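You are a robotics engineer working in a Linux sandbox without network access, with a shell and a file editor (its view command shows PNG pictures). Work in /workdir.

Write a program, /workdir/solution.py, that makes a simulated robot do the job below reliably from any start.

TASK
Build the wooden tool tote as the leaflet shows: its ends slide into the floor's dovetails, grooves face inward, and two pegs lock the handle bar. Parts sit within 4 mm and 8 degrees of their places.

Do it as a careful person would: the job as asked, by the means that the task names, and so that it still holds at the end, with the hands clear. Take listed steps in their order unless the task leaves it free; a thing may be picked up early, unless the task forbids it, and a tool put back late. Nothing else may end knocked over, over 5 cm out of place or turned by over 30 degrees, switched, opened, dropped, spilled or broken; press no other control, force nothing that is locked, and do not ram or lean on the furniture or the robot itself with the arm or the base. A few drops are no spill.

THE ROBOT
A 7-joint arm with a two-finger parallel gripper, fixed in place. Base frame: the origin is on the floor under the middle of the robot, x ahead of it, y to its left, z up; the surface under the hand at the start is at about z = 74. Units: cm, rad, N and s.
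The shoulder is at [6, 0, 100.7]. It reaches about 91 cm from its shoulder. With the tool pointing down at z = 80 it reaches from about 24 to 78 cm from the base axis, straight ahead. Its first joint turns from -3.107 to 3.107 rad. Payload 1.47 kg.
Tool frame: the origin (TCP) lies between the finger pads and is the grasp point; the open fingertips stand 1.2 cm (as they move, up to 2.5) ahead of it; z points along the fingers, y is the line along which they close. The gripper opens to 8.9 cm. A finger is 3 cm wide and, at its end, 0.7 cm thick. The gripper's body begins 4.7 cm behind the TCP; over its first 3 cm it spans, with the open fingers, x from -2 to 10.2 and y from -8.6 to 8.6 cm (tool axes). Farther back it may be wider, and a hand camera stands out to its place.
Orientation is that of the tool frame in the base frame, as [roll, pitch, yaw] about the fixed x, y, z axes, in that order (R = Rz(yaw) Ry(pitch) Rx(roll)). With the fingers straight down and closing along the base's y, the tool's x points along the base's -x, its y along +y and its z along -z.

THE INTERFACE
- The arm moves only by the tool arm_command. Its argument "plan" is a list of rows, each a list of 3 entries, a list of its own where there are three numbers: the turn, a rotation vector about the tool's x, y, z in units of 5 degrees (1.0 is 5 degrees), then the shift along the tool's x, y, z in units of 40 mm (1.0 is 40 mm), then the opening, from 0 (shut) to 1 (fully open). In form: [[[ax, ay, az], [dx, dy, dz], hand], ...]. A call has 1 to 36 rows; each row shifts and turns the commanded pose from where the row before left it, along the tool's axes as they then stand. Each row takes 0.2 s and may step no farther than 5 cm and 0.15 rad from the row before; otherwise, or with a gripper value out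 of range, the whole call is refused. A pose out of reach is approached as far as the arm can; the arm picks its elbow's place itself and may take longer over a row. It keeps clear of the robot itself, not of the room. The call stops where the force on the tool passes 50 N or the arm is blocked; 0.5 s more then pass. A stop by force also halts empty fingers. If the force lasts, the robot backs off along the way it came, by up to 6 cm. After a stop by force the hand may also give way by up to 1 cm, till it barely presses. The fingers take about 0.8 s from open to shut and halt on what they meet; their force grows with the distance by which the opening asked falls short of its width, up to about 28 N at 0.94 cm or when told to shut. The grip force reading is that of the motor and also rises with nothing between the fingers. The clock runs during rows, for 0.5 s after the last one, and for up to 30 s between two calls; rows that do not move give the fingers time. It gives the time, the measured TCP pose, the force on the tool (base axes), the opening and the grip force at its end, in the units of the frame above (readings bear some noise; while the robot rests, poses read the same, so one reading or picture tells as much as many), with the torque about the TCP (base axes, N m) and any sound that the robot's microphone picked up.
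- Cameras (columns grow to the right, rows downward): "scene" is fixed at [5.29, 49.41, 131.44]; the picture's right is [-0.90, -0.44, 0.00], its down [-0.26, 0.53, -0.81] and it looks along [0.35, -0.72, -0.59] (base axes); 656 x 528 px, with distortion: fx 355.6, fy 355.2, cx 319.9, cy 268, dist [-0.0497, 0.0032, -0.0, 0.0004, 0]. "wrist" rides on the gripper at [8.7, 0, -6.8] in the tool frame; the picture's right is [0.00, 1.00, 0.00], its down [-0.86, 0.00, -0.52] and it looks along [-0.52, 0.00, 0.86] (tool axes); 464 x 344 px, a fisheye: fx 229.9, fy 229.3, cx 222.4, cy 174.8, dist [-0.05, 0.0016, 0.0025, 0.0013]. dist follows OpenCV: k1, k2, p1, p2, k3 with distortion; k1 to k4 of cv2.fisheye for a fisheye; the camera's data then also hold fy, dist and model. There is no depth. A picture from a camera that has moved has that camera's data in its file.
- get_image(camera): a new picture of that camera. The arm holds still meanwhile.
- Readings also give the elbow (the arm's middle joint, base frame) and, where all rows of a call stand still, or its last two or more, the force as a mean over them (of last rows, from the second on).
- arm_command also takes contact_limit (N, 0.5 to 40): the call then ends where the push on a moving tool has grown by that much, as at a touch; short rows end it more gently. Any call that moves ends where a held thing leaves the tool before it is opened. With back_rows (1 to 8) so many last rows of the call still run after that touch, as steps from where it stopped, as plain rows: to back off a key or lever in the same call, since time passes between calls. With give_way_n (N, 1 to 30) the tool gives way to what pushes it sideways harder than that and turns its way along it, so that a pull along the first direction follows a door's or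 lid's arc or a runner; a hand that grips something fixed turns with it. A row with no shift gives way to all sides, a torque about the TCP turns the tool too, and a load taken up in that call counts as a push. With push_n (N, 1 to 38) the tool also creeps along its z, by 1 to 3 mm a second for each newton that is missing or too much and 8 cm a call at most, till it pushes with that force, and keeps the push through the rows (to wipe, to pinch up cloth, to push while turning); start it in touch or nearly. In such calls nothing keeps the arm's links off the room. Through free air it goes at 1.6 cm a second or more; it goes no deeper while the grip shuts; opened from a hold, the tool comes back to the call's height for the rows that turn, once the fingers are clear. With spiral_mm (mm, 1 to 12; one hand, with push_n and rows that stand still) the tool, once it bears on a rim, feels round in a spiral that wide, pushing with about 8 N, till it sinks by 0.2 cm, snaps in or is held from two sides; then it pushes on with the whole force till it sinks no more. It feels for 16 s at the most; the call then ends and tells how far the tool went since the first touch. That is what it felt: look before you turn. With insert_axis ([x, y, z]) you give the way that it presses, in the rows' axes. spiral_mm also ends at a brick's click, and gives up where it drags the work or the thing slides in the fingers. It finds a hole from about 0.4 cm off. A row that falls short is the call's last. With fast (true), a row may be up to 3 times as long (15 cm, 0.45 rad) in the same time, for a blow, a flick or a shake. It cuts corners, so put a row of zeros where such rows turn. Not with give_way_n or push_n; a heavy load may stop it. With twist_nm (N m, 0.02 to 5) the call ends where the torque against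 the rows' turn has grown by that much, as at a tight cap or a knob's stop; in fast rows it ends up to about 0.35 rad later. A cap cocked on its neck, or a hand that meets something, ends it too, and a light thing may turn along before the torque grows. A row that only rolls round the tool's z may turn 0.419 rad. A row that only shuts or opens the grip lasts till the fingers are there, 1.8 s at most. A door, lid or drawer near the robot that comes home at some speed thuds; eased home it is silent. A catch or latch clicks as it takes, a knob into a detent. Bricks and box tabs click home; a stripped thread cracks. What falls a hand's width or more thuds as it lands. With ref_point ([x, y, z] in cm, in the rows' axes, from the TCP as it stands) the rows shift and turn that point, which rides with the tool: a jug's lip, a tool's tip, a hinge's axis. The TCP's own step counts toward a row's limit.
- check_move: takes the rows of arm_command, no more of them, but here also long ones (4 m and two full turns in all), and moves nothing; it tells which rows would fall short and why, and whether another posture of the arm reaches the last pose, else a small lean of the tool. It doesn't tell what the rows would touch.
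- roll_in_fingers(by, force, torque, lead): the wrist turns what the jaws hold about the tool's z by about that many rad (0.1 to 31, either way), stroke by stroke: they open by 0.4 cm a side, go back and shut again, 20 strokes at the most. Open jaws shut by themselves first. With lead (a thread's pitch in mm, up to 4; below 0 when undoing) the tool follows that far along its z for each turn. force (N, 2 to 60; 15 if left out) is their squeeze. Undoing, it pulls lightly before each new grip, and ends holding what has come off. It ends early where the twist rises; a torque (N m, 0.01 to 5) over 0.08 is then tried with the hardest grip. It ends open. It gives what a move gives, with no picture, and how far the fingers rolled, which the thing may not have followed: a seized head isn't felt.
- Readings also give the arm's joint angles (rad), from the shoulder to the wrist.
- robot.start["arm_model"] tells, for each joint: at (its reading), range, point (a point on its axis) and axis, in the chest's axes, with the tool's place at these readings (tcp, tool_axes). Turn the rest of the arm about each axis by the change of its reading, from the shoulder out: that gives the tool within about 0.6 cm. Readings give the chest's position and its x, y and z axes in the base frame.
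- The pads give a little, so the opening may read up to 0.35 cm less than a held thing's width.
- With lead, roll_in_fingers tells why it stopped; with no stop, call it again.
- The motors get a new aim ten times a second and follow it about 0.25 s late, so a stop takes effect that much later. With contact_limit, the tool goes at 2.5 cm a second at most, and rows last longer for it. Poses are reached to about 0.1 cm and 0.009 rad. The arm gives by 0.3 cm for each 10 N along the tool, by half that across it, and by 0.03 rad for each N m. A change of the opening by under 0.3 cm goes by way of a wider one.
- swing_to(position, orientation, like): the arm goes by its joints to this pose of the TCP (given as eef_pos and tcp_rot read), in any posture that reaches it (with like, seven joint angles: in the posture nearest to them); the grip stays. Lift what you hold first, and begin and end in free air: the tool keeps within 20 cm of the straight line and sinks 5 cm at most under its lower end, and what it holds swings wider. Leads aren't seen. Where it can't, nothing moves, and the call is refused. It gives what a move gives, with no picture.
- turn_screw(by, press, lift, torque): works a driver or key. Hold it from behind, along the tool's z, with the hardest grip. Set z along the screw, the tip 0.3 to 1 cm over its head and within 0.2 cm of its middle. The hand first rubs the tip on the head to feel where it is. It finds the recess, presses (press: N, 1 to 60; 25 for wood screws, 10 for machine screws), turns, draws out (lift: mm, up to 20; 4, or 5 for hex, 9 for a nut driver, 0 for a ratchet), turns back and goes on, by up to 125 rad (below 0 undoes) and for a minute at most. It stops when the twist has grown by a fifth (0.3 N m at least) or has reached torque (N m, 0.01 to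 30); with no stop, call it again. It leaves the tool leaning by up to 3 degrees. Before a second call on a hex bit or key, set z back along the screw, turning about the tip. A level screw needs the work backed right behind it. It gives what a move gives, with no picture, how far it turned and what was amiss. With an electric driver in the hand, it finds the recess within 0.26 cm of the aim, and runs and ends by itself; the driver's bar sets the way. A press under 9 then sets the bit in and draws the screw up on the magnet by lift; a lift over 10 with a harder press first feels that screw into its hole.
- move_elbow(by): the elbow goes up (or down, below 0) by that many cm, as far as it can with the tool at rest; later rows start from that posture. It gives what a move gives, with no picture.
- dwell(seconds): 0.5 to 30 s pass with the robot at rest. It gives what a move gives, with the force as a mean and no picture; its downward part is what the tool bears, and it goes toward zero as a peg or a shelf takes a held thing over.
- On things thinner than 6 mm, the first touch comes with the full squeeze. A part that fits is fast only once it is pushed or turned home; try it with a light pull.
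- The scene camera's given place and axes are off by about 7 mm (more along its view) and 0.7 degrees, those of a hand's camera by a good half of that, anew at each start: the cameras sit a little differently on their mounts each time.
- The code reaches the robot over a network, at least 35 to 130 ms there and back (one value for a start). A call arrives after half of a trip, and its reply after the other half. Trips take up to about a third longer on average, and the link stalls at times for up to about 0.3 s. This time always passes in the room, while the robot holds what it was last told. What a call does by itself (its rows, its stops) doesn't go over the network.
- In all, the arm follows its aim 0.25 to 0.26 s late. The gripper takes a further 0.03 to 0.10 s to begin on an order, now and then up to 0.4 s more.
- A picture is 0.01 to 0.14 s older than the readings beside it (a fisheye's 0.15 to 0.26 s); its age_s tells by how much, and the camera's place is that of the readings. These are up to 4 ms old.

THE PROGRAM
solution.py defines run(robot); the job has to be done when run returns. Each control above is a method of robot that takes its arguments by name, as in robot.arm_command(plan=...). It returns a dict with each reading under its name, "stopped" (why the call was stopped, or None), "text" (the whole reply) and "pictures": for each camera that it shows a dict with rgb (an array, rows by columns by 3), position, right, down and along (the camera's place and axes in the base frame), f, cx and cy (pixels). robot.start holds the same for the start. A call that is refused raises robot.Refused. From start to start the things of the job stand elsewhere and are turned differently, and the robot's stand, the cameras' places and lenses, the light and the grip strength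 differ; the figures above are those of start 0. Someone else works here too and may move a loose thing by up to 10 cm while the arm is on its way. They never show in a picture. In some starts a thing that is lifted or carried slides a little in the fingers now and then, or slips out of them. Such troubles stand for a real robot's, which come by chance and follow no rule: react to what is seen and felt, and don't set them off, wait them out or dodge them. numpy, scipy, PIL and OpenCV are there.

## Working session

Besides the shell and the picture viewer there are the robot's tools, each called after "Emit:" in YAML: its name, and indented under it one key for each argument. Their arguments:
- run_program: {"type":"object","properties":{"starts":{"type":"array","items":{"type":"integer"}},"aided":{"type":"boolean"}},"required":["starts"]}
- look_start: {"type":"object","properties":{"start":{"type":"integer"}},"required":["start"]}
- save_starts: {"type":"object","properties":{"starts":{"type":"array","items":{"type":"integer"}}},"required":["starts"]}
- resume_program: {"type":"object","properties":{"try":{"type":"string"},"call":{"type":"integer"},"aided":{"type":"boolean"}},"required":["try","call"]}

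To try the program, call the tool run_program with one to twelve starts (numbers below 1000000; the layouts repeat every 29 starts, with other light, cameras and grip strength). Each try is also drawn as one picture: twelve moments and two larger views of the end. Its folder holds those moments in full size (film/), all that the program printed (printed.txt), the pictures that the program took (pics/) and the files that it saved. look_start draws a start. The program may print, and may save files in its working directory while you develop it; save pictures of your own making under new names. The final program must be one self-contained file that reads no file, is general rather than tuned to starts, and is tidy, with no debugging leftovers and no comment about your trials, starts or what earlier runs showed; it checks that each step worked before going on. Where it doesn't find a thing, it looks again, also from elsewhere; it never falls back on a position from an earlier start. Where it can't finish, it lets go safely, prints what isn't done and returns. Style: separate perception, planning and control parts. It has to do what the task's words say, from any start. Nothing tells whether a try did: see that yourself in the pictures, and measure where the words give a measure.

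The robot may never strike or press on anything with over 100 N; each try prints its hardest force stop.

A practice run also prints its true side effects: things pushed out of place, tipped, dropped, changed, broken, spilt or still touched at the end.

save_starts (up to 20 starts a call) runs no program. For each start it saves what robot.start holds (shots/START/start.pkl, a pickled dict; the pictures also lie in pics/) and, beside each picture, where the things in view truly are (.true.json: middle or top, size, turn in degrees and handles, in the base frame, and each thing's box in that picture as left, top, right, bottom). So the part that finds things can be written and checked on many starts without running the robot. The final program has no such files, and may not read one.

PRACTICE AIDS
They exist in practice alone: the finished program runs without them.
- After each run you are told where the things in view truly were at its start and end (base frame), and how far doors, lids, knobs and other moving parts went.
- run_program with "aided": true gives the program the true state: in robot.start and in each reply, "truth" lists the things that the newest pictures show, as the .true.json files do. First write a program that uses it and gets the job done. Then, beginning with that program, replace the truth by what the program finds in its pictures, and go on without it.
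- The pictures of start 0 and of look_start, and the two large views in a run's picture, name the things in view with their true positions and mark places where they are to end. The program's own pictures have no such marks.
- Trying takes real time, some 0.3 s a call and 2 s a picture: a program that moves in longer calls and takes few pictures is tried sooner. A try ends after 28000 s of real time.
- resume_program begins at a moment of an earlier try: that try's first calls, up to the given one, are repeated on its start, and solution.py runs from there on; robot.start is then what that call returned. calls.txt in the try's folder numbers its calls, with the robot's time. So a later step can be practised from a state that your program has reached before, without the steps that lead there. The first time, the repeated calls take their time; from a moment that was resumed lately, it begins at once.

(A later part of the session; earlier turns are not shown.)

```bash
cd /workdir && ls -la . src dev runs && cat src/0_geometry.py src/1_kit.py
```

```text
.:
total 36
drwxr-xr-x  8 agent agent 4096 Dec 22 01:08 .
drwxr-xr-x 22 root  root  4096 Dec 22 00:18 ..
drwxr-xr-x  2 agent agent 4096 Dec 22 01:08 dev
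drwxr-xr-x  2 agent agent 4096 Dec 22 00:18 pics
drwxr-xr-x  9 agent agent 4096 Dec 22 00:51 runs
drwxr-xr-x 31 agent agent 4096 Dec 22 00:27 shots
-rw-r--r--  1 agent agent 3316 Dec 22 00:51 solution.py
drwxr-xr-x  2 agent agent 4096 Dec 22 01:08 src
drwxr-xr-x  3 agent agent 4096 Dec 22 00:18 start0

dev:
total 16812
drwxr-xr-x 2 agent agent    4096 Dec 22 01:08 .
drwxr-xr-x 8 agent agent    4096 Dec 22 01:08 ..
-rw-r--r-- 1 agent agent    2259 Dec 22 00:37 base.py
-rw-r--r-- 1 agent agent    2748 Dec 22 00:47 cal0.py
-rw-r--r-- 1 agent agent    6044 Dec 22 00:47 cal1.pkl
-rw-r--r-- 1 agent agent     931 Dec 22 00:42 cal1.py
-rw-r--r-- 1 agent agent   10295 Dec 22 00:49 dims.pkl
-rw-r--r-- 1 agent agent    5335 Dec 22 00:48 dims.py
-rw-r--r-- 1 agent agent    1057 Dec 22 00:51 exp1.py
-rw-r--r-- 1 agent agent    5012 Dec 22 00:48 geo.py
-rw-r--r-- 1 agent agent    1236 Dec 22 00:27 layouts.py
-rw-r--r-- 1 agent agent   28256 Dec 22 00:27 layouts.txt
-rw-r--r-- 1 agent agent    1285 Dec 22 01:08 lib.py
-rw-r--r-- 1 agent agent     108 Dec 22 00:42 rect.py
-rw-r--r-- 1 agent agent 4664206 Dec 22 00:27 scenes0.png
-rw-r--r-- 1 agent agent 4736987 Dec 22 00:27 scenes1.png
-rw-r--r-- 1 agent agent 4693732 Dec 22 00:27 scenes2.png
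-rw-r--r-- 1 agent agent 2999995 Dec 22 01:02 sheet.png
-rw-r--r-- 1 agent agent     498 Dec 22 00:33 sheet.py
-rw-r--r-- 1 agent agent     296 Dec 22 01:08 t_coarse.py
-rw-r--r-- 1 agent agent     256 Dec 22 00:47 x0.npy

runs:
total 36
drwxr-xr-x 9 agent agent 4096 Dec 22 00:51 .
drwxr-xr-x 8 agent agent 4096 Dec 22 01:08 ..
drwxr-xr-x 3 agent agent 4096 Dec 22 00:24 002_start1
drwxr-xr-x 4 agent agent 4096 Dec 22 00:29 004_start0
drwxr-xr-x 4 agent agent 4096 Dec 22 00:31 005_start0
drwxr-xr-x 4 agent agent 4096 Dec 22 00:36 006_start0
drwxr-xr-x 4 agent agent 4096 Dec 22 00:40 007_start0
drwxr-xr-x 4 agent agent 4096 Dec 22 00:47 008_start0
drwxr-xr-x 4 agent agent 4096 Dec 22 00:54 009_start0

src:
total 40
drwxr-xr-x 2 agent agent  4096 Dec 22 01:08 .
drwxr-xr-x 8 agent agent  4096 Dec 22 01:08 ..
-rw-r--r-- 1 agent agent  5115 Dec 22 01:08 0_geometry.py
-rw-r--r-- 1 agent agent  4955 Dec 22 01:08 1_kit.py
-rw-r--r-- 1 agent agent 13139 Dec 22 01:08 2_perception.py
"""Builds the knock-down tool tote: ends, sides, dividers, handle bar, pegs.

Lengths are in cm and poses are 4x4 matrices. The kit frame lies on top of the board under the
middle of the tote's floor: x runs along the floor, y towards the leaflet, z up.
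"""
import itertools

import cv2
import numpy as np
from scipy import ndimage
from scipy.spatial import ConvexHull, cKDTree
from scipy.spatial.transform import Rotation


class Trouble(Exception):
    """A step did not work."""


# ======================================================================================
# Geometry
# ======================================================================================

def pose(position=(0, 0, 0), axes=None):
    T = np.eye(4)
    T[:3, 3] = position
    if axes is not None:
        T[:3, :3] = axes
    return T


def shift(x=0.0, y=0.0, z=0.0):
    return pose((x, y, z))


def turn(axis, degrees):
    return pose(axes=Rotation.from_euler(axis, degrees, degrees=True).as_matrix())


def from_vector(v):
    """The pose with shift v[:3] and rotation vector v[3:]."""
    return pose(v[:3], Rotation.from_rotvec(v[3:]).as_matrix())


def to_vector(T):
    return np.r_[T[:3, 3], Rotation.from_matrix(T[:3, :3]).as_rotvec()]


def inverse(T):
    return pose(-T[:3, :3].T @ T[:3, 3], T[:3, :3].T)


def apply(T, points):
    return np.asarray(points, float) @ T[:3, :3].T + T[:3, 3]


def between(A, B, share):
    """The pose that lies the given share of the way from A to B."""
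    return A @ from_vector(share * to_vector(inverse(A) @ B))


def at_height(T, z):
    return shift(z=z - T[2, 3]) @ T


def heading(T):
    """The direction of a pose's x axis about the vertical, in degrees."""
    return np.degrees(np.arctan2(T[1, 0], T[0, 0]))


def unit(v):
    return v / (np.linalg.norm(v, axis=-1, keepdims=True) + 1e-12)


def box(x0, x1, y0, y1, z0, z1):
    return np.array(list(itertools.product((x0, x1), (y0, y1), (z0, z1))), float)


def prism(axis, low, high, outline):
    return np.array([np.insert(np.array(p, float), axis, t) for t in (low, high) for p in outline])


def mirrored(solids, axis):
    """The solids together with their mirror images."""
    return solids + [s * np.where(np.arange(3) == axis, -1, 1) for s in solids]


class Solid:
    """A union of convex pieces, each given by its corners."""

    def __init__(self, pieces):
        self.pieces = pieces
        self.hulls = [ConvexHull(p) for p in pieces]
        self.planes = [h.equations[np.unique(h.equations.round(5) + 0.0, axis=0, return_index=True)[1]]
                       for h in self.hulls]
        self.corners = np.vstack(pieces)
        self.low, self.high = self.corners.min(0), self.corners.max(0)
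        self.size = self.high - self.low
        self.middle = (self.low + self.high) / 2
        self.bounds = np.c_[np.r_[np.eye(3), -np.eye(3)], np.r_[-self.high, self.low]]

    def distance(self, points):
        """About how far the points lie outside the solid; negative inside."""
        return np.min([(points @ E[:, :3].T + E[:, 3]).max(-1) for E in self.planes], axis=0)

    def hides(self, points, eye, grow=-0.015):
        """Which of the points cannot be seen from the eye."""
        hidden = np.zeros(len(points), bool)
        near = np.flatnonzero(self._crosses(self.bounds, points, eye, max(grow, 0)))
        if len(near):
            hidden[near] = np.any([self._crosses(E, points[near], eye, grow) for E in self.planes], axis=0)
        return hidden

    @staticmethod
    def _crosses(planes, points, eye, grow):
        a = planes[:, :3] @ points.T + (planes[:, 3:] - grow)
        b = (planes[:, :3] @ eye + planes[:, 3] - grow)[:, None]
        t = a / np.where(np.abs(a - b) < 1e-12, 1e-12, a - b)
        enter = np.where(a > 0, np.where(b > 0, 2, t), 0).max(0)
        leave = np.where((a <= 0) & (b > 0), t, 1).min(0)
        return enter < leave


class Shape(Solid):
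    """A solid with points along its outer edges, to be matched with pictures."""

    def __init__(self, pieces, gap=0.25):
        super().__init__(pieces)
        points, steps = [], []
        for corners, hull in zip(pieces, self.hulls):
            for i, k in itertools.product(range(len(hull.simplices)), range(3)):
                j = hull.neighbors[i, k]
                a, b = corners[np.delete(hull.simplices[i], k)]
                length = np.linalg.norm(b - a)
                if j > i and hull.equations[i, :3] @ hull.equations[j, :3] < 0.9 and length > 0.3:
                    n = max(1, round(length / gap))
                    points.append(a + np.outer((np.arange(n) + 0.5) / n, b - a))
                    steps.append(np.tile((b - a) / n, (n, 1)))
        points, steps = np.vstack(points), np.vstack(steps)
        across = unit(np.cross(steps, (0.31, 0.53, 0.79)))
        other = np.cross(unit(steps), across)
        angles = np.arange(24)[:, None, None] * np.pi / 12
        ring = points + 0.02 * (np.cos(angles) * across + np.sin(angles) * other)
        outer = (self.distance(ring) <= 1e-9).mean(0) < 0.43
        self.points, self.steps = points[outer], steps[outer]


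# ======================================================================================
# The kit and the hand
# ======================================================================================

TABLE_Z = 74.0
BOARD_THICKNESS = 1.2
FLOOR_TOP = 1.8
SLOT_X = 11.5          # the dovetail slots, from the middle of the floor
TAIL_HEIGHT = 0.9
SHOULDER_Z = 6.6       # on an end: where its grooves open
GROOVE_Y = 5.61        # on an end: the middle of its grooves
GROOVE_FOOT_Z = 2.0
WINDOW_Z = (10.8, 13.1)
NOTCH_Z = 2.75         # on a side: where its tenons begin
DIVIDER_X = (-5.5, 0.0, 5.5)
PEG_HOLE_X = 12.8
PEG_SHANK = 3.3


def end_shape():
    """Upright on its tail, with the grooves towards -x."""
    def half(z):
        return 4.8 - 2.42 * (z - SHOULDER_Z) / (14.5 - SHOULDER_Z)

    def slab(z0, z1, y0=None):
        left = [-half(z) if y0 is None else y0 for z in (z0, z1)]
        return prism(0, -0.6, 0.6, [(left[0], z0), (half(z0), z0), (half(z1), z1), (left[1], z1)])

    tail = np.vstack([box(-0.45, 0.45, -4.55, 4.55, 0, 0), box(-0.3, 0.3, -4.9, 4.9, TAIL_HEIGHT, TAIL_HEIGHT)])
    return Shape([tail, box(-0.6, 0.6, -6.9, 6.9, TAIL_HEIGHT, GROOVE_FOOT_Z),
                  box(-0.6, 0.6, -5.04, 5.04, GROOVE_FOOT_Z, SHOULDER_Z),
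                  slab(SHOULDER_Z, WINDOW_Z[0]), slab(WINDOW_Z[1], 14.5)]
                 + mirrored([box(-0.6, 0.6, 6.18, 6.9, GROOVE_FOOT_Z, SHOULDER_Z),
                             box(0.0, 0.6, 5.04, 6.18, GROOVE_FOOT_Z, SHOULDER_Z),
                             slab(*WINDOW_Z, y0=1.075)], 1))


def side_shape():
    """Upright along x, with the grooves towards +y."""
    return Shape([box(-10.85, 10.85, -0.5, 0.1, 0, 7.2)]
                 + mirrored([box(10.85, 11.45, -0.5, 0.5, NOTCH_Z, 7.2), box(0.47, 5.03, 0.1, 0.5, 0, 7.2),
                             box(5.97, 10.85, 0.1, 0.5, 0, 7.2)], 0))


def bar_shape():
    """Along x about its middle, with the peg holes along z."""
    tip = np.vstack([box(13.6, 15.0, -1, 1, -1, 1), box(15.3, 15.3, -0.7, 0.7, -0.7, 0.7)])
    return Shape([box(-12, 12, -1, 1, -1, 1)] + mirrored([tip] + mirrored([box(12, 13.6, 0.57, 1, -1, 1)], 1), 0))


def floor_shape():
    middle = prism(1, -5, 5, [(-10.92, 0.87), (10.92, 0.87), (11.12, FLOOR_TOP), (-11.12, FLOOR_TOP)])
    lip = prism(1, -5, 5, [(12.08, 0.87), (14, 0.87), (14, FLOOR_TOP), (11.88, FLOOR_TOP)])
    return Shape([box(-14, 14, -5, 5, 0, 0.87), middle] + mirrored([lip], 0))


END, SIDE, BAR, FLOOR = end_shape(), side_shape(), bar_shape(), floor_shape()
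DIVIDER = Shape([box(-0.4, 0.4, -5.45, 5.45, 0, 5.67)])
PEG = Shape([box(-0.58, 0.58, -0.41, 0.41, 0, PEG_SHANK), box(-0.58, 0.58, -1.18, 1.18, PEG_SHANK, 4.97)])

# Where the board's racks hold the parts.
RACKS = {
    "first end": (END, shift(-20, -7)),
    "second end": (END, shift(-26.8, -7) @ turn("z", 180)),
    "first side": (SIDE, shift(27, -6.3) @ turn("z", 180)),
    "second side": (SIDE, shift(27, -12.5)),
    "first divider": (DIVIDER, shift(-22.5, 8.5)),
    "second divider": (DIVIDER, shift(-30, 8.5)),
    "third divider": (DIVIDER, shift(-33.5, -7)),
    "handle bar": (BAR, shift(0, 11.8, 2.2)),
    "first peg": (PEG, shift(25, 6, 0.4)),
    "second peg": (PEG, shift(31, 6, 0.4)),
}


def fittings_shape():
    """The stops, rests and rails that are fixed to the board."""
    rails = {END: mirrored([box(0.68, 1.46, -3.5, 3.5, 0, 2.4)], 0),
             SIDE: mirrored([box(-4.5, 4.5, 0.58, 1.36, 0, 2.2)], 1),
             DIVIDER: mirrored([box(0.48, 1.26, -3, 3, 0, 1.8)], 0)}
    stops = mirrored([box(12.4, 14, 5.08, 6.06, 0, 0.7)], 1) + [box(14.08, 15.05, -3.5, 3.5, 0, 0.7)]
    return Shape(mirrored(stops + [box(8.4, 9.6, 10, 13.6, 0, 1.2)], 0) + [box(23, 33, 4.8, 7.2, 0, 2.4)]
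                 + [apply(T, rail) for shape, T in RACKS.values() for rail in rails.get(shape, [])])


FITTINGS = fittings_shape()
BOARD = Shape([box(-39, 39, -15, 15, -BOARD_THICKNESS, 0)], gap=0.5)

FULL_OPENING = 8.92
CAMERA_MOUNT = pose((8.66, 0, -6.76), Rotation.from_euler("zy", (90, -31.15), degrees=True).as_matrix())


def fingertip_lead(opening):
    """How far the fingertips stand ahead of the TCP."""
    return -2.98 + np.sqrt(5.5 ** 2 - (opening / 2 - 0.9) ** 2)


def hand_solid(opening):
    """Fingers, links and body in the tool frame."""
    y, tip = opening / 2, fingertip_lead(opening)
    blade = prism(0, -1.55, 1.55, [(y, tip), (y + 0.7, tip), (y + 1.1, tip - 4), (y, tip - 4)])
    knuckle = prism(0, -1.3, 1.3, [(y + 0.3, tip - 4), (y + 1.6, tip - 3.7), (y + 3.3, tip - 5.7),
                                   (y + 3.1, tip - 6.8), (y + 0.3, tip - 5.2)])
    links = prism(0, -1.3, 1.3, [(y + 0.4, tip - 4.6), (y + 3.3, tip - 6.1), (4.3, -9.4), (1.4, -7.8)])
    body = np.vstack([box(-2, 2, -3.6, 3.6, -4.7, -4.7), box(-3.2, 3.2, -4.6, 4.6, -9, -9),
                      box(-3.8, 3.8, -4.2, 4.2, -24, -24)])
    return Solid(mirrored([blade, knuckle, links], 1) + [body])
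```

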